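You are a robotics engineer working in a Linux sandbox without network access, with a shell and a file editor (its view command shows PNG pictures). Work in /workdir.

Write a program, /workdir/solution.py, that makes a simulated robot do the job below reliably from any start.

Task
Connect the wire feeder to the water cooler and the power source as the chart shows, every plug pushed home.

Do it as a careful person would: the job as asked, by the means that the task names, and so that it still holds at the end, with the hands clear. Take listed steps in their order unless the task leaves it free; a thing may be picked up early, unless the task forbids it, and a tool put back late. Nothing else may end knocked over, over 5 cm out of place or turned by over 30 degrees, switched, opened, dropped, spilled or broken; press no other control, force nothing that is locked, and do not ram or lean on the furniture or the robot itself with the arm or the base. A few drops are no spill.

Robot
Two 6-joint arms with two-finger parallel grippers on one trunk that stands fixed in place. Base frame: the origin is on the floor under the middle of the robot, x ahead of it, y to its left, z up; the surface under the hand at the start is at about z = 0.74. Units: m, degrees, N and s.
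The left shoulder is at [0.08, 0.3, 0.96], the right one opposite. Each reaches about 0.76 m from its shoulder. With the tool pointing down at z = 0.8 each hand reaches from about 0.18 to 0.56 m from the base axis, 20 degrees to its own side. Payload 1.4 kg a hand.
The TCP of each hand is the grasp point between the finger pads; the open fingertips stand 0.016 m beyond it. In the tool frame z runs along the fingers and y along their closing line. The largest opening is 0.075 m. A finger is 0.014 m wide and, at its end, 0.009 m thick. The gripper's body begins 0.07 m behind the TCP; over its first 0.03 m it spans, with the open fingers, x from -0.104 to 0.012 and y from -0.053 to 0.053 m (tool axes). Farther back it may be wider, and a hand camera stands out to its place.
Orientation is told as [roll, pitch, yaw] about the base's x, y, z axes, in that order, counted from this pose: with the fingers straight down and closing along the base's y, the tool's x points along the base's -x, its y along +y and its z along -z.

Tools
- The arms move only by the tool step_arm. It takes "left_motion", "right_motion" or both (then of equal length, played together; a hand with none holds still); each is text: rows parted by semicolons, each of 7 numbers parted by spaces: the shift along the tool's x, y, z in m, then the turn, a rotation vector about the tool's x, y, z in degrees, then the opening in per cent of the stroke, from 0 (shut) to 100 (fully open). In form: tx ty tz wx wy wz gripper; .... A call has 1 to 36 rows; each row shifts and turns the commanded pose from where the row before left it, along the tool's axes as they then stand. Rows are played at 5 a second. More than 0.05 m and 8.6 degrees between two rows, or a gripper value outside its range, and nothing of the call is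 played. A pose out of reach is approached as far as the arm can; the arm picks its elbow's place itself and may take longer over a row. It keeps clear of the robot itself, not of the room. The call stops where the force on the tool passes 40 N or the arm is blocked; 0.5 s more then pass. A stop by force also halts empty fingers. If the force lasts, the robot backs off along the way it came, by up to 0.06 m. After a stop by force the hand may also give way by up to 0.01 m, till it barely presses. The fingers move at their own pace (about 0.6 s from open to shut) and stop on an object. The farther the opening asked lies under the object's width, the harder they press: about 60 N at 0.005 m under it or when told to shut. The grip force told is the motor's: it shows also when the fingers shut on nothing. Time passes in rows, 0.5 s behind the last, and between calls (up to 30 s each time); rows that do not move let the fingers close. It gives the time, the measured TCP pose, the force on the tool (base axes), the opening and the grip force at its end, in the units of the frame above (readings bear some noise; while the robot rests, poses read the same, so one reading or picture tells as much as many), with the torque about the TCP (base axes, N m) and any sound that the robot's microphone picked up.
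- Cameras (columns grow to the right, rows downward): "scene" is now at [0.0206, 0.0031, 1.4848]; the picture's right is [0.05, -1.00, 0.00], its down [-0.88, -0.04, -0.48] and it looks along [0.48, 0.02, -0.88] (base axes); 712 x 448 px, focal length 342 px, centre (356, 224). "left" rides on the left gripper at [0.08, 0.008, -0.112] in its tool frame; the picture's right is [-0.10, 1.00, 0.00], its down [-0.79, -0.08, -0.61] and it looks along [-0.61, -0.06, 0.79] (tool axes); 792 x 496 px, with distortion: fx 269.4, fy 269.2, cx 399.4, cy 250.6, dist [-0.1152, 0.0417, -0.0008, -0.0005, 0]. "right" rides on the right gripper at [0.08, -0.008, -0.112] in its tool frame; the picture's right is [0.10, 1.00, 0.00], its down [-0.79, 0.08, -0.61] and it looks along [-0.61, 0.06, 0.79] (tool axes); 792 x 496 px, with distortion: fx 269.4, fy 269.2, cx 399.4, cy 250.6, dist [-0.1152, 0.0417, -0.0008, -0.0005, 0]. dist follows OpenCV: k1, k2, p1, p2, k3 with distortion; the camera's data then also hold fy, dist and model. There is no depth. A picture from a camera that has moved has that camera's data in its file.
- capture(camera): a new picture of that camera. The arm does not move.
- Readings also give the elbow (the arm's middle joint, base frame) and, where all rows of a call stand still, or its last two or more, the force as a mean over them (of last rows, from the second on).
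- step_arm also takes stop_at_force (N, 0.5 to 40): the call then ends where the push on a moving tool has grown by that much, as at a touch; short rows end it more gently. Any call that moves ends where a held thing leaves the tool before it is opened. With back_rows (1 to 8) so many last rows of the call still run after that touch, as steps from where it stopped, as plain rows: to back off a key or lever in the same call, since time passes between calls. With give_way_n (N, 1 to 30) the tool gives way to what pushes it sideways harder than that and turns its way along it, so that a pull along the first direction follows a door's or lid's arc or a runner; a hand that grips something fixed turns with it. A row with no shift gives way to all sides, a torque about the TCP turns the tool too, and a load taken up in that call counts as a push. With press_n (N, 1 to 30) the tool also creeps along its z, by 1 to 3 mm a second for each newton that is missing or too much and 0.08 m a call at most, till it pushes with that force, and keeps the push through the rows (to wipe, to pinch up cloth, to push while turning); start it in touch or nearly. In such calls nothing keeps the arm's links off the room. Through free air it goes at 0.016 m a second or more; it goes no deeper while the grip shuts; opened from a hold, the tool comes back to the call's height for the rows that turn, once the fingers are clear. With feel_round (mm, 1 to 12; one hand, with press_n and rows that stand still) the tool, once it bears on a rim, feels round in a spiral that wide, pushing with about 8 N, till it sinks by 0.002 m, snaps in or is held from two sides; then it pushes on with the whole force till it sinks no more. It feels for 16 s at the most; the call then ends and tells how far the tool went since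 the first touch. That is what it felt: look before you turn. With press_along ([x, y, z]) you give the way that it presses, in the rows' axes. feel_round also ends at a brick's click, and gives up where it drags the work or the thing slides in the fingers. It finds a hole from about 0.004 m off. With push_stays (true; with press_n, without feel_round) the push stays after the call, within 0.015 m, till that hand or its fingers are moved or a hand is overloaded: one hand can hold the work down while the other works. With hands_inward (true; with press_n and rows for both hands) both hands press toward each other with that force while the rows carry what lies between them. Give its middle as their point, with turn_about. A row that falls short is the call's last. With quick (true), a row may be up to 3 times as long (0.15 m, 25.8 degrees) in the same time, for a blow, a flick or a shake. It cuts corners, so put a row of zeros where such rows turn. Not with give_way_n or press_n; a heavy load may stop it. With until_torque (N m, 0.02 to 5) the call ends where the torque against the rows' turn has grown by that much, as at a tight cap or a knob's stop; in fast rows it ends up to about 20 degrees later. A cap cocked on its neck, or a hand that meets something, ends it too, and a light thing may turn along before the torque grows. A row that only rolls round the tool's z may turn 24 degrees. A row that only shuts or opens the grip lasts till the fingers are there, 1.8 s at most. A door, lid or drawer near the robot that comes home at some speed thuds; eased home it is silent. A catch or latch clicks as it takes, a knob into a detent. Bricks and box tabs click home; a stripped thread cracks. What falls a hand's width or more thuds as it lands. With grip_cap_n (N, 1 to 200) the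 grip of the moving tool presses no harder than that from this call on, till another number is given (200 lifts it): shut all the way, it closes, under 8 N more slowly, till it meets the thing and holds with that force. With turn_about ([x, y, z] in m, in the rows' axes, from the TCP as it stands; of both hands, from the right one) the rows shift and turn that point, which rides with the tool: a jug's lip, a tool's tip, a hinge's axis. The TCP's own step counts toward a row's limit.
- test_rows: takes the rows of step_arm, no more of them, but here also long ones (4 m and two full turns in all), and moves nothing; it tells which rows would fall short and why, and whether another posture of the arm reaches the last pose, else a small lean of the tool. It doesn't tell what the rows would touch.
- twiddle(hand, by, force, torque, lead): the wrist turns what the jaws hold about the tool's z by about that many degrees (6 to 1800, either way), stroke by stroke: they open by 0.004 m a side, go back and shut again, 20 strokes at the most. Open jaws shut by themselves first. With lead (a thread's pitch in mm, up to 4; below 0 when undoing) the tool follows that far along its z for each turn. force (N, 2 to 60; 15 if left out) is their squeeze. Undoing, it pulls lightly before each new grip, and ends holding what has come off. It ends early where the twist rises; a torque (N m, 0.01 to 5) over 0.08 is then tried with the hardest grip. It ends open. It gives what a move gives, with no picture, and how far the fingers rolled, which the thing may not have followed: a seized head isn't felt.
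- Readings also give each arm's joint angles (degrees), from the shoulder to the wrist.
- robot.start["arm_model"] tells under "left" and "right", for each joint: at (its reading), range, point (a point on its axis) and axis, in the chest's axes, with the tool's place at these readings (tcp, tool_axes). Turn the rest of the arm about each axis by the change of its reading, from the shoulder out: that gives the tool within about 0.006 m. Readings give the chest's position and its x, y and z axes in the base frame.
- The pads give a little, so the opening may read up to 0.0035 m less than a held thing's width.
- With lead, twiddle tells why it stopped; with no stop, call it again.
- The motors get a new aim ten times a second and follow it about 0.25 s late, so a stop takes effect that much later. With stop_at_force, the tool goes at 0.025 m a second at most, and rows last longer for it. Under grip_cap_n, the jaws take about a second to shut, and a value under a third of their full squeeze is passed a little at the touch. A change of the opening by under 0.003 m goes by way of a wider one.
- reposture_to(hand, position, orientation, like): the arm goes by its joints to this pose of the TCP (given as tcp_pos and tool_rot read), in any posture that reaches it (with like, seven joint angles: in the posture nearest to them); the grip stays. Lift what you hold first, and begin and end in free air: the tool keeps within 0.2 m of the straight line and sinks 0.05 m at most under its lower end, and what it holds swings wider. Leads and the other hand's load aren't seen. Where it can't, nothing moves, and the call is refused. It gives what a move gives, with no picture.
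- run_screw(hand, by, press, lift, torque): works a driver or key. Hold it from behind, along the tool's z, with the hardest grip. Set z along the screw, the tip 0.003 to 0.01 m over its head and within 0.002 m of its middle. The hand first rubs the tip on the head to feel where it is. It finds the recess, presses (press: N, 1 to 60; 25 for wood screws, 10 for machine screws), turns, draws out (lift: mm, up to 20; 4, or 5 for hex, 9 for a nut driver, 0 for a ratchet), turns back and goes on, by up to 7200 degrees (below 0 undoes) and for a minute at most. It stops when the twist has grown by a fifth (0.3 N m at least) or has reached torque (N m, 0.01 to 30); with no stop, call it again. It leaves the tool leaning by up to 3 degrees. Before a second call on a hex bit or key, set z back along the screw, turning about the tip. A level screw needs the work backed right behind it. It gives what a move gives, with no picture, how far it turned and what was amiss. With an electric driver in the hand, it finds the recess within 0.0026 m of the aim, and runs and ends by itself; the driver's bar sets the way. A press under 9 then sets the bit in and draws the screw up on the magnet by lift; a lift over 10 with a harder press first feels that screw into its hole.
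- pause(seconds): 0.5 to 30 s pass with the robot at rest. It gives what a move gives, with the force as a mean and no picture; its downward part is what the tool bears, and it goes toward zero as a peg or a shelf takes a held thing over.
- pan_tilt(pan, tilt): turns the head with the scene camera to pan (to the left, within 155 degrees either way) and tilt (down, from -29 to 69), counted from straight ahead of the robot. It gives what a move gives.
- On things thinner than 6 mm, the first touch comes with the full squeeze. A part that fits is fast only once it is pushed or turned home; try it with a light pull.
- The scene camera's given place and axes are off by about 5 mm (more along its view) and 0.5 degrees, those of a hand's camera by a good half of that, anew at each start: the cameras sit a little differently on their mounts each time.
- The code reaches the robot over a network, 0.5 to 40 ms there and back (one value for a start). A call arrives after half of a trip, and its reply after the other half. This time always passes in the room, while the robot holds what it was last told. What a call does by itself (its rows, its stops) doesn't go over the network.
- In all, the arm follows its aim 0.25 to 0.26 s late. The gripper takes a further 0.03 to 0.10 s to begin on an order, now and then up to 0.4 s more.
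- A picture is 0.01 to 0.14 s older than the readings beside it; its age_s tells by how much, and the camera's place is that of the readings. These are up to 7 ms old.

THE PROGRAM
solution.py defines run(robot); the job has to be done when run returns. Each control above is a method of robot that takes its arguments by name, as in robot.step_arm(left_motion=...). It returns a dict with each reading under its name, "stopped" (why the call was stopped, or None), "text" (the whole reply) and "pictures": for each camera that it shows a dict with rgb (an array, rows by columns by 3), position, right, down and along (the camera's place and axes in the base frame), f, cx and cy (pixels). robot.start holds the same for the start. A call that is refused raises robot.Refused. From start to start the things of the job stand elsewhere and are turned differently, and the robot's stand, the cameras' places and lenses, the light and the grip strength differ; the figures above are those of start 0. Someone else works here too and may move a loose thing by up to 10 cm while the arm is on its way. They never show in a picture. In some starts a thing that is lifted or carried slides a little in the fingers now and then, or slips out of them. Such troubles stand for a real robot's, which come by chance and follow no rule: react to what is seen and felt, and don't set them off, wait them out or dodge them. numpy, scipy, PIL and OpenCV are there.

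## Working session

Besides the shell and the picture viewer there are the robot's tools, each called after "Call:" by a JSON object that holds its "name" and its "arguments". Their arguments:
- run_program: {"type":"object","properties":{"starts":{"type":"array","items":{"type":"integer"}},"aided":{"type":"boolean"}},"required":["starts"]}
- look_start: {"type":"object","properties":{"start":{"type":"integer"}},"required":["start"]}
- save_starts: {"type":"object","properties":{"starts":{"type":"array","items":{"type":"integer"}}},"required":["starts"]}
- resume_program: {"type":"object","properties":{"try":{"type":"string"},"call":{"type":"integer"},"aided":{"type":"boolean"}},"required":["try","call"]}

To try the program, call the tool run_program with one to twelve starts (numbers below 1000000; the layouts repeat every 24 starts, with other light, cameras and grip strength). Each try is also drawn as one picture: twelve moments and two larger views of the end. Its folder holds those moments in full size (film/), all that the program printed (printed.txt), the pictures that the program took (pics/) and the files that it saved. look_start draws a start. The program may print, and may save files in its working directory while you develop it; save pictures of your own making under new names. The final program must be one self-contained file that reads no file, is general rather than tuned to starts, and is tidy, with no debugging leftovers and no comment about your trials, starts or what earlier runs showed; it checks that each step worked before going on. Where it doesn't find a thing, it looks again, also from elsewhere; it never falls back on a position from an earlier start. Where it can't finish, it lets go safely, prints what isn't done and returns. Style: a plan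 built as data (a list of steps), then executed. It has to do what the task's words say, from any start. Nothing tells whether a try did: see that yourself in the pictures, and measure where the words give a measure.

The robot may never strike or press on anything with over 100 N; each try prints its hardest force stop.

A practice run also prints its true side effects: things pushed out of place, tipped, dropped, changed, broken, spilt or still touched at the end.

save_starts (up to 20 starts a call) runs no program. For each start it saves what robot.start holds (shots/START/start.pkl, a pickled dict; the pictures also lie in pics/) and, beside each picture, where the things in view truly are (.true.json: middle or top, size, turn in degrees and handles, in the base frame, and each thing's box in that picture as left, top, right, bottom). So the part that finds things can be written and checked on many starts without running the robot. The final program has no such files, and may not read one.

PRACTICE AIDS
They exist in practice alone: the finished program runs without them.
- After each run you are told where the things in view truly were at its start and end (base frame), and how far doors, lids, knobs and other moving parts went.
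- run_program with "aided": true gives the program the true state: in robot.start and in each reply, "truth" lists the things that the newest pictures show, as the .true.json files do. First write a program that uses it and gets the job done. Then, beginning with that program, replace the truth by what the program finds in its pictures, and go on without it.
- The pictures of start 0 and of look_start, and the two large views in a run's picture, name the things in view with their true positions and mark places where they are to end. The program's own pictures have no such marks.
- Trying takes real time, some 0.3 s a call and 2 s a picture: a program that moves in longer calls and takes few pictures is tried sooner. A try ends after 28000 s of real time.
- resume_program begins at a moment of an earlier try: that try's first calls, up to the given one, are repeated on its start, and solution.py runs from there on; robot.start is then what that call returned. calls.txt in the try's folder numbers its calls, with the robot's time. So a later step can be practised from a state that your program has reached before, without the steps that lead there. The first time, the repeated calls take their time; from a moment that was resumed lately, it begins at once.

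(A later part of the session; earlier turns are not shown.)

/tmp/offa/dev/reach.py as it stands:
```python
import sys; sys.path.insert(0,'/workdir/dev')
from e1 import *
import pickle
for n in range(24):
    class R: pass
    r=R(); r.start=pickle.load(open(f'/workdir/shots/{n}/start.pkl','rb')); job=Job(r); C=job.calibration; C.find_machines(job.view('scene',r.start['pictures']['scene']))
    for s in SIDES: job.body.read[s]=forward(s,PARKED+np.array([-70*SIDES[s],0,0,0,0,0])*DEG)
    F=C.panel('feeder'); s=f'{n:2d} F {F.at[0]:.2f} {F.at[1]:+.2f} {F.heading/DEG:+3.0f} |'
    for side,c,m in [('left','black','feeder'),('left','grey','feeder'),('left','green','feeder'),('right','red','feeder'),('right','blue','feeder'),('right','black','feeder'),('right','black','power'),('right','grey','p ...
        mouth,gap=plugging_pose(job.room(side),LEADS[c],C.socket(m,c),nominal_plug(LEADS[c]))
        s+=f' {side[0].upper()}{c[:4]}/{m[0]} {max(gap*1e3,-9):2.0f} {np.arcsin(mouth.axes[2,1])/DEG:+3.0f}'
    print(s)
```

View /workdir/shots/12/pics/000_scene.png

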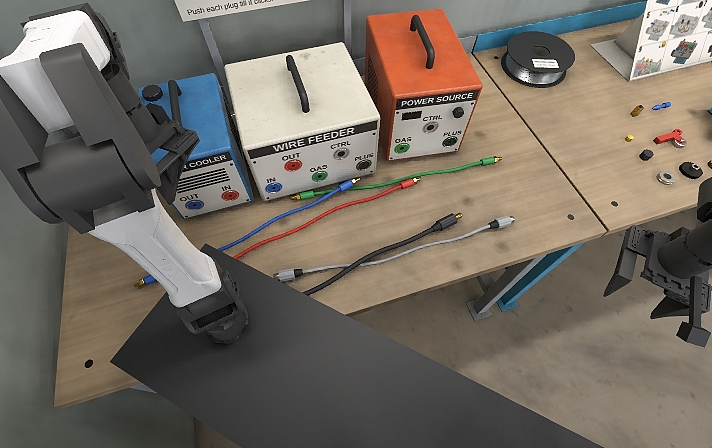

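```bash
cd /workdir; ls; ls dev src old; md5sum solution.py old/final_a.py; wc -l solution.py src/*.py
```

```text
dev
old
pics
runs
shots
solution.py
src
start0
dev:
__pycache__
a.txt
a1.py
a2.py
a3.py
a4.py
allscene.py
b.txt
ba0.pkl
ba0.py
build.py
c.txt
c1.py
c2.py
c2h.txt
c2s.txt
c3.py
c4.py
cam.py
cases.pkl
chart.png
cov.py
d.txt
d1.py
d2.py
d3.py
d4.py
dbg.py
dr.py
e1.py
e10.py
e1_013.pkl
e2.pkl
e2.py
e3.py
e3_014_start1.pkl
e3_014_start2.pkl
e3_014_start3.pkl
e3_014_start4.pkl
e4.py
e5.py
e6.py
e7.py
e8.py
e9.py
ed.py
edge.py
en.py
en2.py
f.sh
f0.py
f1.py
f2.py
f3.py
f4.py
fixes1.pkl
fo.py
fv.py
fw.py
g.png
g1.png
g2.png
ga.pkl
ga.py
gb.py
grid.py
grid0.png
grid1.png
grid2.png
grid3.png
gs.py
h1.py
h2.py
harness.py
hk.py
hk2.py
hv.py
hz.py
ih.py
ih2.py
jl.py
kin.py
l0.py
last.py
lay.py
lg.py
mc.py
mean_left.png
mean_right.png
mont.py
mount.pkl
mp.py
o1.txt
o2.txt
off.py
ov.py
path.py
path2.py
pc.py
pg.py
pl.py
pu.py
pv.py
r1.py
r2.py
reach.py
rid.py
rims.pkl
rk.py
rl.py
rs.py
rs2.py
rs3.py
rs4.py
rs5.py
rs6.py
rs7.py
rv.py
short.py
sm.py
sol.py
st.py
stub.py
sw.py
t1.py
t2.py
t3.py
t4.py
t5.py
tl.py
tr.py
trk.py
tw.py
views.pkl
w1.py
w2.py
x1.py
x2.py
x2v.py
x3.py
x4.py
x5.py
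xl.py
zoom.py

old:
final_a.py
src10
src11
src12
src14
src17
src19
src20
src21
src5
src6
src8

src:
p1_model.py
p2_view.py
p3_calib.py
p4_leads.py
p5_motion.py
p6_holds.py
p7_job.py
051f72fb912a283c1c3585bd63734c3e  solution.py
051f72fb912a283c1c3585bd63734c3e  old/final_a.py
  2499 solution.py
   323 src/p1_model.py
   200 src/p2_view.py
   259 src/p3_calib.py
   343 src/p4_leads.py
   280 src/p5_motion.py
   437 src/p6_holds.py
   657 src/p7_job.py
  4998 total
```

```bash
cd /workdir; cat src/p7_job.py
```

```text
# ------------------------------------------------------------------------------ the job

STILL = level(0, 0, 0, 0)
MOVES, SEARCHES = 24, 3
STROKES = (7, 14)  # how often a plug feels for its socket, after a first look at it and after a second
FLEX = 0.0003  # how far an arm bends, unknown to its readings, for each newton
PUSHES = ((7, 0.0006), (13, 0.0015), (20, 0.003), (26, 0.003), (31, 0.003), (35, 0.003))  # newtons, and the depth they must reach
PULLS = (4, 10, 16, 21, 26, 30, 34, 37)
INWARD = np.array([MM, 0, 0])
WIGGLE = 2 * DEG * np.array([(1, 0), (0, 1), (-1, 0), (0, -1), (0, 0)])


class Push:
    """Feels for a socket with a held plug, and pushes it home. Places are those of its tip in the socket's frame."""

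    def __init__(self, job, hold, mouth):
        self.job, self.body, self.side, self.mouth, self.plug = job, job.body, hold.side, mouth, hold.plug
        self.deepest = hold.lead.pin + 0.006
        self.frame = level(*mouth.at, mouth.heading)
        self.likeliest = MM * np.array([0, 0.5 + 0.7 * SIDES[hold.side], 0])
        self.wind_up = np.zeros(3)
        self.lag = STILL

    @property
    def tip(self):
        return (self.frame.inverse() @ self.job.tool(self.side) @ self.plug).at

    @property
    def clicked(self):
        return "snap" in self.body.heard

    def tool_at(self, place, tilt=(0, 0)):
        return self.mouth.moved(self.frame.axes @ place).nudged([0, 0, 0, 0, *tilt]) @ self.plug.inverse()

    def command(self, place, force=0, tilt=(0, 0)):
        """What keeps the soft wrist at a place while the tip bears on with a force."""
        q = backward(self.side, self.job.as_read(self.side, self.tool_at(place + self.wind_up, tilt)))
        tips = forward(self.side, q + 1e-5 * np.vstack([np.zeros(6), np.eye(6)])).points([self.plug.at])[:, 0]
        torque = (tips[1:] - tips[0]) / 1e-5 @ self.mouth.ahead * force
        return forward(self.side, q + torque / JOINT_STIFFNESS) @ self.lag

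    def play(self, *commands):
        self.body.play({self.side: commands}, pace=0.2)

    def run_up(self, place):
        """Draws back and comes slowly up to a place, so that the joints' friction always acts the same way."""
        back = np.r_[place[0] - 0.005, self.tip[1:]]
        self.play(self.command(back), *(self.command(place - short * INWARD) for short in (8, 8, 6.5, 5, 3.5, 2, 1, 0)))
        self.wind_up += 0.7 * (place - self.tip)

    def find_rim(self):
        """Touches the socket beside its hole. Returns how deep that is."""
        beside = self.likeliest + [0, -0.007 * SIDES[self.side], 0.002]
        self.job.settle(self.side, self.tool_at(beside - 16 * INWARD))
        self.lag = self.body.read[self.side].inverse() @ self.body.aim[self.side]
        self.run_up(beside - 8 * INWARD)
        for depth in range(-5, 10, 2):
            self.play(self.command(beside + (depth - 1) * INWARD), self.command(beside + depth * INWARD))
            if self.tip[0] < (depth - 2.3) * MM:
                break
        force = PUSHES[0][0]
        self.play(self.command(self.tip + INWARD, force / 2), self.command(self.tip + 2 * INWARD, force))
        return self.tip[0] - FLEX * force

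    def drive(self, rim):
        """Pushes ever harder, as long as the plug seems to be in the hole, till it clicks. Returns how deep it has gone."""
        entry = self.tip
        depth = entry[0] - rim
        for force, least in PUSHES:
            last = -1
            while last + 0.001 < depth < self.deepest and not self.clicked:
                place = self.tip + 2 * INWARD + 0.25 * (entry - self.tip) * [0, 1, 1]
                rising = [self.command(place - INWARD, force - 3)] if last < 0 else []
                self.play(*rising, *(self.command(place, force, tilt) for tilt in (WIGGLE if force > 30 else WIGGLE[-1:])))
                last, depth = depth, self.tip[0] - FLEX * force - rim
            if depth < least:
                break
        return depth

    def pull(self, rim):
        """Pulls ever harder till the plug is out of the hole. Returns whether it is."""
        for force in PULLS:
            if self.tip[0] + FLEX * force > rim:
                self.play(self.command(self.tip - 3 * INWARD, -force), self.command(self.tip - 4 * INWARD, -force))
        return self.tip[0] < rim + 0.004

    def run(self, strokes):
        rim = self.find_rim()
        spots = MM * grid([0], np.arange(-10, 10.1, 0.5), np.arange(-10, 10.1, 0.5))
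        across_fingers = (spots - self.likeliest) @ self.frame.axes.T @ self.mouth.axes
        chance = (1 + np.square(across_fingers / [1, 0.004, 0.0055]).sum(1)) ** -2
        for _ in range(strokes):
            aim = spots[np.argmax(chance)] + [rim, 0, 0.0007]
            self.run_up(aim - 3 * INWARD)
            self.play(*(self.command(aim + depth * INWARD) for depth in (-2, -1, 0, 1)))
            touch = self.tip
            depth = self.drive(rim)
            if self.clicked:
                return self.play(self.command(np.r_[rim + depth, touch[1:]]))
            if depth > PUSHES[-1][1]:
                self.pull(rim)
                raise Setback("the plug did not click home")
            apart = np.square(spots - touch)[:, 1:].sum(1)
            chance *= 1 - 0.95 * np.exp(-apart / 0.002 ** 2)
            chance *= 1 - 0.5 * np.exp(-np.square(spots + [0, 0, 0.0007] - aim)[:, 1:].sum(1) / 0.001 ** 2)
            if depth > PUSHES[0][1]:
                chance *= 0.2 + np.exp(-apart / 0.003 ** 2)
        raise Setback("the plug did not find the socket")


class Job:
    def __init__(self, robot):
        self.robot = robot
        self.body = Body(robot)
        mounts = {side: self.body.read[side].inverse() @ View(side, robot.start["pictures"][side]).read for side in SIDES}
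        self.calibration = Calibration(self.body.read, mounts)
        self.drift = {side: STILL for side in SIDES}
        self.mounted = set()
        self.arms = []
        self.seated = []
        self.holds = {}
        self.tried = []
        self.misses = self.searches = self.snags = 0
        self.way_out = {}

    # --- seeing

    def view(self, camera, picture=None):
        """A picture with its pose, its looks and the robot marked in it."""
        view = View(camera, picture or self.robot.capture(camera=camera)["pictures"][camera])
        if camera in SIDES and camera not in self.mounted and self.body.opening[camera] > STROKE - 0.002:
            if self.calibration.fit_mount(view, STROKE):
                self.mounted.add(camera)
        view.pose = self.calibration.camera(view)
        for side in SIDES:
            if side == camera:
                view.mark_hand(self.calibration.mount[side], self.body.opening[side])
            else:
                centres, radii = self.balls(side)
                view.mark_balls(centres, radii + 0.008)
        view.mark_trunk()
        view.classify()
        return view

    def look(self, camera, picture=None, wide=False, machine=None):
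        """A picture that has also been used to correct the calibration, and to see whether a machine has been nudged."""
        view = self.view(camera, picture)
        if camera == "scene" and not self.holds:
            self.calibration.find_machines(view)
        view.anchored = self.calibration.update(view, view.robot, wide)
        if camera in SIDES and not view.anchored:
            view.anchored = self.calibration.update(view, view.robot, wide=True)
        if machine and self.calibration.follow(view, machine):
            view.anchored = self.calibration.update(view, view.robot)
        if camera in SIDES:
            self.drift[camera] = view.pose @ self.calibration.camera(view).inverse()
        return view

    def bench(self, camera):
        return Bench(self.look(camera), self.calibration, self.seated)

    def lookout(self, side, wanted):
        """The pose with room for an arm that comes nearest to the wanted (back, left, heading, lean) at the feeder."""
        places = grid(np.arange(0.1, 0.25, 0.03), np.arange(-0.48, 0.49, 0.04), wanted[2] + np.arange(-40, 41, 20) * DEG,
                      np.array([10, 28, 47]) * DEG)
        back, left, heading, lean = places.T
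        spots = self.calibration.panel("feeder") @ level(-back, left, 0.11 - 0.06 * lean, heading)
        tools = Pose(spots.at, tool_axes(spots.heading, lean))
        gap = self.room(side).clearance_at(tools, STROKE)
        merit = np.minimum(gap, 0.035) - np.abs(places - wanted) @ [0.05, 0.02, 0.01, 0.01]
        best = np.argmax(np.where(gap > 0.02, merit, -1))
        return (tools[best], merit[best]) if gap[best] > 0.02 else (None, -1)

    def benches(self):
        """The bench as the head sees it, then as a hand sees it toward the left and toward the right."""
        yield self.bench("scene")
        for way in SIDES.values():
            lookouts = {side: self.lookout(side, (0.17, -0.05 * way, 90 * DEG * way, 28 * DEG)) for side in self.arms}
            side = max(lookouts, key=lambda side: lookouts[side][1])
            if lookouts[side][0] is not None:
                self.go({side: lookouts[side][0]})
                bench = self.bench(side)
                self.park(side)
                yield bench

    # --- moving

    def joints(self, side):
        return self.calibration.true_joints(side, self.body.read[side])

    def balls(self, side):
        return self.calibration.balls(side, self.joints(side), self.body.opening[side])

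    def tool(self, side):
        return self.drift[side] @ self.calibration.true_tool(side, self.body.read[side])

    def as_read(self, side, tool):
        return self.calibration.read_tool(side, self.drift[side].inverse() @ tool)

    def room(self, side, alone=False):
        far = other(side)
        if alone:
            return Room(side, self.calibration, self.seated)
        return Room(side, self.calibration, self.seated, self.balls(far), self.hanging(far).at if list(self.holds) == [far] else -UP)

    def room_beside(self, side, far_tool):
        """An arm's room when the other arm's tool is at a pose."""
        far = other(side)
        return Room(side, self.calibration, self.seated, self.calibration.balls(far, self.calibration.joints(far, far_tool), 0.03))

    def anchor(self, colour):
        """Where the cable leaves the lead's seated plug, if there is one."""
        return next((socket_outlet(self.calibration, *end) for end in self.seated if end[0] == colour), None)

    def outlet(self, side):
        return self.holds[side].outlet(self.tool(side) @ self.holds[side].in_hand)

    def hanging(self, side):
        """Poses along the lead that hangs from this hand, down to the tip of its other plug."""
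        return dangling(self.outlet(side), self.holds[side].hanging_length)

    @property
    def cable(self):
        """How much cable there is between the hands, or between one hand and the other plug."""
        return CABLE_LENGTH + sum(hold.cable - CABLE_LENGTH for hold in self.holds.values())

    def go(self, goals, pace=1.0):
        """Takes one arm or both by a clear way to tool poses."""
        goal = np.array([self.calibration.joints(side, tool) for side, tool in goals.items()])
        if overstretched(goal).any():
            raise Setback("a place is out of reach")
        movers = [Mover(self.room(side, alone=len(goals) == 2), max(self.body.opening[side], self.body.grip[side]),
                        self.holds[side].load if side in self.holds else np.zeros((0, 3))) for side in goals]
        ties = []
        for side in set(goals) & set(self.holds):
            ties = [self.anchor(self.holds[side].colour), *(self.outlet(far) for far in self.holds if far not in goals)]
        ties = [tie.points([(STIFF_END, 0, 0)])[0] for tie in ties if tie]
        route = Router(movers, ties, tether_length(self.cable)).route(np.array([self.joints(side) for side in goals]), goal)
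        self.drift.update({side: STILL for side in goals})
        self.body.move({side: forward(side, self.calibration.read_joints(side, route[:, i])) for i, side in enumerate(goals)},
                       pace=pace, rest=1)
        for side in goals:
            if np.linalg.norm(self.body.read[side].at - self.body.aim[side].at) > 0.025 + 0.015 * len(goals):
                raise Setback(f"the {side} arm fell short")

    def glide(self, side, *tools, pace=0.5, **options):
        self.body.move({side: [self.as_read(side, tool) for tool in tools]}, pace=pace, **options)

    def settle(self, side, tool, within=0.0007):
        """Glides to a pose, and makes up for what the soft joints leave short."""
        for _ in range(3):
            self.glide(side, tool, rest=1)
            if not within < np.linalg.norm(self.tool(side).at - tool.at) < 0.008:
                break

    def park(self, side):
        missing = PARKED - self.calibration.read_joints(side, self.joints(side))
        if np.abs(missing).max() > 6 * DEG:
            self.go({side: self.calibration.tool(side, self.joints(side) + missing)})

    # --- choosing what to take

    def open_machines(self, colour):
        return [machine for machine, _ in CHART[colour] if (colour, machine) not in self.seated]

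    def worth(self, hold):
        """A hold's merit, less something if it is like one that has been tried, if its plug is in doubt or if it is the other arm's end."""
        alike = sum(side == hold.side and np.linalg.norm(at - hold.spine.at) < 0.025 for side, at in self.tried)
        inward = max(-SIDES[hold.side] * hold.spine.ahead @ self.calibration.panel("feeder").axes[:, 1], 0)
        return hold.merit - 0.008 * alike * (1 + alike) - (alike > 2) - 0.04 * max(0.5 - hold.sighting.match, 0) - 0.008 * inward

    def choose_hold(self, colour):
        """The best hold on a lead that lies on the bench, or None; and all its ends that were seen.

        While no plug of it can be had, the hands look too.
        """
        best, seen = None, []
        for bench in self.benches():
            ends = bench.ends_or_lost(LEADS[colour])
            holds = [hold for end in ends for side in self.arms for hold in moving_holds(self.room(side), colour, end)]
            best = max(filter(None, [best, *(hold for hold in holds if self.worth(hold) > -0.3)]), key=self.worth, default=None)
            seen += ends
            if best and best.sighting.match > 0:
                break
        return best, seen

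    # --- handling leads

    def aim_again(self, hold):
        """The hold, corrected sideways by a look from close behind."""
        bench, lead = self.bench(hold.side), hold.lead
        if hold.behind > lead.length:
            spine, match = bench.cable_near(lead, hold.spine)
        else:
            plug, match = bench.plug_near(lead, hold.sighting.plug)
            spine = plug @ hold.sighting.plug.inverse() @ hold.spine
        if match > PLUG_MATCH:
            spine = spine.moved((spine.inverse() @ hold.spine).at[0] * spine.ahead)
            if room_to_grasp(self.room(hold.side), hold.tools_at(spine), hold.radius) > -0.001:
< truncated lines 300-360 >
...d on the bench: right there if the lead's other plug is seated, else out to the side."""
        side, room = hold.side, self.room(hold.side)
        wanted = self.tool(side) @ hold.in_hand
        if not self.anchor(hold.colour):
            wanted = station(self.calibration, side) @ level(-hold.behind, 0, 0, 0)
        tool, above = hold.tools_at(*place_to_lay(room, self.bench("scene"), hold, wanted))
        hanging = self.outlet(side).at[2] > TABLE + hold.cable
        for pose in [*(lowering_poses(room, hold, self.outlet(side), above) if hanging else ()), above]:
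            self.go({side: pose}, pace=0.5)
        self.touch_down(side, tool.toward(above, 0.04), above)
        del self.holds[side]

    def lift_off(self, hold, spot):
        """Begins to hoist a lead that lies on the bench. Where it could catch, or has caught, it is first drawn into the open."""
        side, room = hold.side, self.room(hold.side)
        could_catch = self.snags or hold.sighting.by_trunk
        if could_catch or by_machines(self.calibration, hold):
            self.go({side: drawing_pose(room, hold, self.joints(side))}, pace=0.5)
        if could_catch:
            self.go({side: rising_pose(room, hold, self.outlet(side), self.joints(side))}, pace=0.5)
        elif tool := leaving_pose(room, hold, self.outlet(side), spot, self.joints(side)):
            self.go({side: tool}, pace=0.5)

    def hoist(self, hold):
        """Lifts a lead by its held end till it hangs free. What lies on it slides off, and so does the cable if it lies on the hand."""
        side, room, outlet = hold.side, self.room(hold.side), self.outlet(hold.side)
        spot = hanging_spot(self.room(other(side), alone=True), hold.lead, self.misses)
        self.misses += 1
        if hold.ready:
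            way = np.copysign(1, outlet.axes[2, 1]) * (-1) ** self.misses
            self.go({side: shedding_pose(room, hold, outlet, spot, way)}, pace=0.5)
        elif hold.sighting and outlet.at[2] < TABLE + hold.cable:
            self.lift_off(hold, spot)
        coming_from = self.joints(side) if self.misses % 2 == 0 and not hold.ready else None
        self.go({side: hoisting_pose(room, hold, spot, coming_from)}, pace=0.5)

    def spread(self):
        """Brings both hands to where the lead sags between them, high over the bench."""
        self.go({side: spread_pose(self.room(side, alone=True), hold, self.cable) for side, hold in self.holds.items()})

    def let_go(self, hold):
        """Of two held ends, lets this one hang from the other."""
        side, keeper = hold.side, self.holds[other(hold.side)]
        self.spread()
        high = hoisting_pose(self.room(keeper.side, alone=True), keeper, hanging_spot(self.room(side, alone=True), hold.lead, 0))
        low = releasing_pose(self.room_beside(side, high), hold, keeper.outlet(high @ keeper.in_hand), self.cable, self.joints(side))
        self.go({keeper.side: high, side: low})
        del self.holds[side]
        self.body.set_grip(side, STROKE)
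        self.glide(side, low.moved(0.07 * (low @ hold.in_hand).axes[:, 2]))

    def watch_hanging(self, side, lead, expected):
        """Finds a hanging plug, and waits till it has stopped swinging."""
        last, seen, unseen = np.zeros(2), expected, 0
        for _ in range(12):
            sight = Sight(self.view(side))
            plug, match = find_hanging(sight, lead, Pose(seen.at, expected.axes), 0.07)
            if match < 2 * PLUG_MATCH:
                plug, match = max((plug, match), find_hanging(sight, lead, expected, 0.15), key=lambda fit: fit[1])
            if match > PLUG_MATCH:
                seen, pixel = plug, sight.view.project(plug.at - lead.length / 2 * plug.ahead)[0]
                if np.linalg.norm(pixel - last) < 2.5:
                    return seen
                last = pixel
            unseen = 0 if match > PLUG_MATCH else unseen + 1
            if unseen > 2:
                raise Setback("the plug does not hang where it should")
            self.body.wait(1.5)
        raise Setback("the plug keeps swinging")

    def reach_for_hanging(self, far):
        """Brings the free hand up to the plug that hangs from this hold. One that a kink keeps aside is brought over first."""
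        side, lead = other(far.side), far.lead
        self.body.grip[side] = STROKE
        expected = facing(self.room(side), lead, self.hanging(far.side)[-1])
        self.go({side: taking_poses(lead, expected)[0]})
        seen = self.watch_hanging(side, lead, expected)
        if far.ready and self.misses < 2 and seen.at[2] > expected.at[2] + 0.05:
            raise Setback("the cable lies on the hand that holds it")
        if np.linalg.norm(seen.at - expected.at) > 0.05:
            outlet = self.outlet(far.side)
            self.go({far.side: shifted_pose(self.room(far.side), far, outlet, expected.at - seen.at)}, pace=0.3)
            seen = self.watch_hanging(side, lead, expected.moved(seen.at - expected.at + self.outlet(far.side).at - outlet.at))
        plug = facing(self.room(side), lead, seen)
        if plug.axes[:, 2] @ seen.axes[:, 2] < np.cos(25 * DEG):
            self.go({side: taking_poses(lead, plug)[0]})
        return plug

    def take_hanging(self, far):
        """Takes the plug that hangs from the other hand's hold, ready for its socket, after a look at it from three sides."""
        side, lead, sights = other(far.side), far.lead, []
        plug = self.reach_for_hanging(far)
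        self.way_out[side], *lookouts, _ = taking_poses(lead, plug)
        for tool in lookouts:
            self.glide(side, tool, pace=0.7, rest=1)
            sights.append(Sight(self.look(side)))
        plug, cable, match = fit_hanging(sights, lead, plug, 0.025)
        if match < 2 * PLUG_MATCH:
            raise Setback("the plug does not hang still")
        self.settle(side, taking_poses(lead, eased(self.room(side), lead, clear_of_cable(lead, plug, cable)))[-1])
        self.close_on(ready_hold(side, far.colour), plug)
        far.cable -= np.clip((plug.at - self.hanging(far.side).at[-1])[2] - 0.02, 0, 0.1)

    def mouth(self, hold):
        """The socket for a held plug, rolled to suit the hand."""
        room = Room(hold.side, self.calibration, [end for end in self.seated if end != (hold.colour, hold.machine)])
        return plugging_pose(room, hold.lead, self.calibration.socket(hold.machine, hold.colour), hold.plug)

    def plug_in(self, hold):
        """Takes a held plug to its socket, with the other end following if that is held too, and pushes it home."""
        side, partner, mouth = hold.side, self.holds.get(other(hold.side)), self.mouth(hold)
        panel = self.calibration.panel(hold.machine)
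        toward_middle = np.copysign(1, (panel.at - mouth.at) @ panel.axes[:, 1] + 0.01 * SIDES[side]) * panel.axes[:, 1]
        beside_label = (0.047 if hold.colour == "black" else 0.038) * toward_middle
        goals = {side: mouth.moved(0.004 * UP - 0.028 * mouth.ahead + beside_label) @ hold.plug.inverse()}
        if partner:
            goals[partner.side] = following_pose(self.room_beside(partner.side, goals[side]), partner,
                                                 socket_outlet(self.calibration, hold.colour, hold.machine))
            self.spread()
        self.go(goals)
        seen = held_plug(self.look(side, machine=hold.machine), hold.lead, self.tool(side) @ hold.plug)
        hold.plug = self.tool(side).inverse() @ seen
        if abs(self.body.opening[side] - hold.width) > 0.002 or askew(hold.lead, hold.plug):
            hold.ready = False
            raise Setback("the plug has slid in the fingers")
        hold.pushes += 1
        hold.ready = hold.pushes < len(STROKES)
        self.way_out[side] = self.mouth(hold).moved(-0.028 * mouth.ahead) @ hold.plug.inverse()
        self.glide(side, self.way_out[side], rest=1)
        self.look(side)
        mouth = self.mouth(hold)
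        Push(self, hold, mouth).run(STROKES[hold.pushes - 1])
        self.seated.append((hold.colour, hold.machine))
        del self.holds[side]
        self.way_out[side] = self.tool(side).moved(0.035 * mouth.axes[:, 2] - 0.02 * mouth.ahead)

    def unplug(self, colour):
        """Draws a lead's only seated plug out again, so that the other one can be taken afresh."""
        side = next(side for side in SIDES if (colour, machine_for(colour, side)) in self.seated)
        hold, partner = replace(ready_hold(side, colour), plug=nominal_plug(LEADS[colour])), self.holds.get(other(side))

        def poses():
            mouth = self.mouth(hold)
            plug = mouth.moved(hold.lead.pin * mouth.ahead)
            return mouth, plug, plug.moved(0.04 * mouth.axes[:, 2] - 0.02 * mouth.ahead) @ hold.plug.inverse()

        above = poses()[2]
        if partner:
            self.go({partner.side: following_pose(self.room_beside(partner.side, above), partner, self.anchor(colour))})
        self.body.grip[side] = open_for(hold.radius)
        self.go({side: above})
        self.look(side, machine=hold.machine)
        mouth, plug, self.way_out[side] = poses()
        self.settle(side, plug @ hold.plug.inverse())
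        self.close_on(hold, plug)
        if not Push(self, self.holds[side], mouth).pull(0):
            del self.holds[side]
            raise Setback("the plug does not come out")
        self.seated.remove((colour, hold.machine))
        self.way_out[side] = mouth.moved(-0.03 * mouth.ahead) @ self.holds[side].plug.inverse()

    def back_away(self):
        while self.way_out:
            self.glide(*self.way_out.popitem())

    def check_holds(self):
        """Notes what has slid in the fingers or out of them."""
        for side, hold in list(self.holds.items()):
            width = self.body.opening[side]
            if width < 0.004 or self.snags > 2:
                print(f"The {hold.colour} lead {'is caught' if self.snags > 2 else 'has slipped'}, and the {side} hand gives it up.")
                del self.holds[side]
                self.snags = min(self.snags, 2)
            elif abs(width - hold.width) > 0.002:
                hold.ready = False

    def free_hands(self):
        """Opens, backs away and parks each hand that has nothing to hold, in spite of setbacks."""
        for _ in range(3):
            try:
                self.check_holds()
                free = [side for side in SIDES if side not in self.holds]
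                for side in free:
                    if self.body.grip[side] == 0:
                        self.body.set_grip(side, min(STROKE, self.body.opening[side] + 0.015))
                self.back_away()
                for side in free:
                    self.park(side)
                return
            except Setback as setback:
                print(f"Freeing the hands: {setback}")

    def attempt(self, action, *details):
        try:
            action(*details)
        except (Setback, ValueError) as setback:
            print(f"Setback: {setback}")
            self.snags += isinstance(setback, Snag)
        self.free_hands()

    def next_move(self, colour):
        """Does the next thing toward seating a lead. Both plugs are taken ready first, so that neither end falls off the bench."""
        holds = sorted(self.holds.values(), key=lambda hold: (hold.ready, hold.machine != "feeder"))
        if len(holds) == len(self.open_machines(colour)) and holds[0].ready:
            self.plug_in(holds[0])
        elif self.anchor(colour):
            self.unplug(colour)
        elif not holds:
            self.pick_up(colour)
        elif len(holds) == 2:
            self.let_go(holds[0])
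            self.take_hanging(holds[1])
        elif self.misses > 3:
            self.put_down(holds[0])
        else:
            self.hoist(holds[0])
            self.take_hanging(holds[0])

    def lay_all_down(self):
        for side in 2 * list(self.holds):
            if side in self.holds:
                self.attempt(self.let_go if len(self.holds) == 2 else self.put_down, self.holds[side])
        self.holds.clear()
        self.free_hands()

    def look_close(self, side):
        tool, _ = self.lookout(side, (0.1, 0.12 * SIDES[side], 0, 47 * DEG))
        if tool:
            self.go({side: tool})
            if self.look(side, wide=True).anchored and side not in self.arms:
                self.arms.append(side)

    # --- the steps

    def get_bearings(self):
        """Finds the machines, and the errors of the cameras and of the arms."""
        pictures = self.robot.start["pictures"]
        self.look("scene", pictures["scene"])
        self.arms = [side for side in SIDES if self.look(side, pictures[side], wide=True).anchored]
        self.free_hands()
        self.look("scene")
        for side in SIDES:
            self.attempt(self.look_close, side)

    def lay_out(self, colour, lifted=False):
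        """Lays one end of a lead out to the side, where it stays in reach when the other leads hang over the bench."""
        self.tried = []
        for _ in range(0 if self.anchor(colour) else 3):
            if not self.holds:
                self.attempt(self.pick_up, colour)
        if lifted and self.holds:
            self.attempt(self.hoist, *self.holds.values())
        self.lay_all_down()

    def uncover(self, colour):
        """Lifts off what lies on a lead near the bench's edge, since that would fall when the lead is hoisted."""
        bench = self.bench("scene")
        for rider in LEADS:
            crossing = self.calibration.front.inverse().points(bench.crossing(LEADS[rider], LEADS[colour]))
            if rider != colour and (crossing[:, 0] < -0.16).any():
                self.lay_out(rider, lifted=True)

    def connect(self, colour):
        """Brings this lead's plugs into their sockets, unless they sit there."""
        self.tried, self.searches = [], 0
        for _ in range(MOVES):
            if self.searches < SEARCHES and self.open_machines(colour):
                self.attempt(self.next_move, colour)
        self.lay_all_down()

    def report(self):
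        for colour, ends in CHART.items():
            for machine in self.open_machines(colour):
                print(f"Not done: the {colour} lead is not in {dict(ends)[machine]} of the {machine}.")


def make_plan():
    """The leads go in from right to left, and lower sockets before the ones over them. A second round makes good what is missing."""
    return [
        ("get_bearings",),
        ("uncover", "black"),
        ("connect", "black"),
        ("uncover", "green"),
        ("connect", "green"),
        ("uncover", "grey"),
        ("connect", "grey"),
        ("lay_out", "red"),
        ("connect", "blue"),
        ("connect", "red"),
        *(("connect", colour) for colour in ("black", "green", "grey", "blue", "red")),
        ("report",),
    ]


def run(robot):
    job = Job(robot)
    for action, *details in make_plan():
        getattr(job, action)(*details)
```

```bash
cd /workdir; sed -n 296,364p src/p7_job.py; cat dev/reach.py; cat dev/build.py
```

```text
            spine = plug @ hold.sighting.plug.inverse() @ hold.spine
        if match > PLUG_MATCH:
            spine = spine.moved((spine.inverse() @ hold.spine).at[0] * spine.ahead)
            if room_to_grasp(self.room(hold.side), hold.tools_at(spine), hold.radius) > -0.001:
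                return replace(hold, spine=spine)
        if bench.shows("wood", hold.spine.points(grid(np.linspace(-0.015, 0.015, 7), [0], [0]))).mean() > 0:
            raise Setback("it is not where it was seen")
        return hold

    def touch_down(self, side, tool, above):
        """Lowers the tool to a pose, or till it bears on something. The joints' friction can feel like a touch, so it tries twice."""
        self.way_out[side] = above
        self.glide(side, tool.toward(above, 0.85), tool.toward(above, 0.55), rest=1)
        for _ in range(2):
            if self.tool(side).at[2] > tool.at[2] + 0.006:
                with suppress(Snag):
                    self.glide(side, tool, pace=0.1, stop_at_force=15)

    def close_on(self, hold, plug):
        """Shuts the fingers on a lead whose plug is at this pose, and notes how it then lies between them."""
        self.body.set_grip(hold.side, 0)
        width = self.body.opening[hold.side]
        if not -0.0045 < width - 2 * hold.radius < 0.002:
            raise Setback("the fingers did not close on it alone")
        plug = self.tool(hold.side).inverse() @ plug
        plug = Pose(plug.at * [1, 0, 1], spin(1, np.arctan2(plug.ahead[0], plug.ahead[2]) - np.pi / 2))
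        self.holds[hold.side] = replace(hold, plug=plug, width=width)
        self.misses = self.snags = 0

    def rake(self, lead, ends):
        """If a cable has been seen too near the trunk to be held, draws it out from there."""
        places = [place for end in ends for side in self.arms for place in places_to_rake(self.room(side), lead, end)]
        if not places:
            return
        _, side, spine = max(places, key=lambda place: place[0])
        self.body.grip[side] = STROKE
        self.go({side: raking_poses(spine)[0]})
        spine, shown = self.bench(side).cable_near(lead, spine)
        if shown > PLUG_MATCH:
            above, behind, before = raking_poses(spine)
            self.touch_down(side, behind, above)
            self.glide(side, before, pace=0.2)
            self.way_out[side] = before.moved(0.06 * UP)

    def pick_up(self, colour):
        hold, ends = self.choose_hold(colour)
        if not hold:
            self.searches += 1
            self.rake(LEADS[colour], ends)
            raise Setback(f"the {colour} lead is not in view and in reach")
        side = hold.side
        self.tried.append((side, hold.spine.at))
        self.body.grip[side] = open_for(hold.radius)
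        self.go({side: hold.tools_at(hold.spine)[1]})
        hold = self.aim_again(hold)
        self.touch_down(side, *hold.tools_at(hold.spine))
        self.close_on(hold, hold.spine @ level(hold.behind, 0, 0, 0))
        if hold.sighting.plug.at[0] < NEAR_TRUNK:
            self.way_out[side] = out_from_trunk(self.room(side), hold, self.tool(side))
        elif by_machines(self.calibration, hold):
            self.way_out[side] = self.tool(side).toward(self.way_out[side], 0.4)
        self.back_away()

    def put_down(self, hold):
        """Lays a held end on the bench: right there if the lead's other plug is seated, else out to the side."""
        side, room = hold.side, self.room(hold.side)
        wanted = self.tool(side) @ hold.in_hand
        if not self.anchor(hold.colour):
            wanted = station(self.calibration, side) @ level(-hold.behind, 0, 0, 0)
import sys,pickle; sys.path.insert(0,'/workdir/dev')
import sol; from sol import *
np.set_printoptions(precision=3,suppress=True,linewidth=200)
class R:
    Refused=Exception
    def __init__(s,n): s.start=pickle.load(open(f'/workdir/shots/{n}/start.pkl','rb'))
def job(n):
    j=Job(R(n)); p=j.robot.start['pictures']; j.look('scene',p['scene']); j.arms=[s for s in SIDES if j.look(s,p[s],wide=True).anchored]; return j
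if __name__=='__main__':
  for n in map(int,sys.argv[1:]):
    j=job(n); C=j.calibration; out=[]
    if len(sys.argv)<3: print(j.arms,C.state[:9])
    for colour,lead in LEADS.items():
        for m,_ in CHART[colour]:
            for side in SIDES:
                if len(sys.argv)>2 and machine_for(colour,side)!=m: continue
                room=Room(side,C,[]); held=nominal_plug(lead); mouth=plugging_pose(room,lead,C.socket(m,colour),held)
                g=min(room.clearance_at(mouth.moved(d*mouth.ahead)@held.inverse(),o) for d,o in ((lead.pin,open_for(lead.radius)),(-0.04,2*lead.radius)))
                out.append(f'{colour[:3]}/{m[0]}{side[0].upper()} {g*1e3:.0f}')
    print(n,' '.join(out))
import glob,sys
src=''.join(open(f).read() for f in sorted(glob.glob('/workdir/src/p*.py'))).rstrip('\n')+'\n'
open('/workdir/dev/sol.py','w').write(src)
if 'final' in sys.argv: open('/workdir/solution.py','w').write(src)
```

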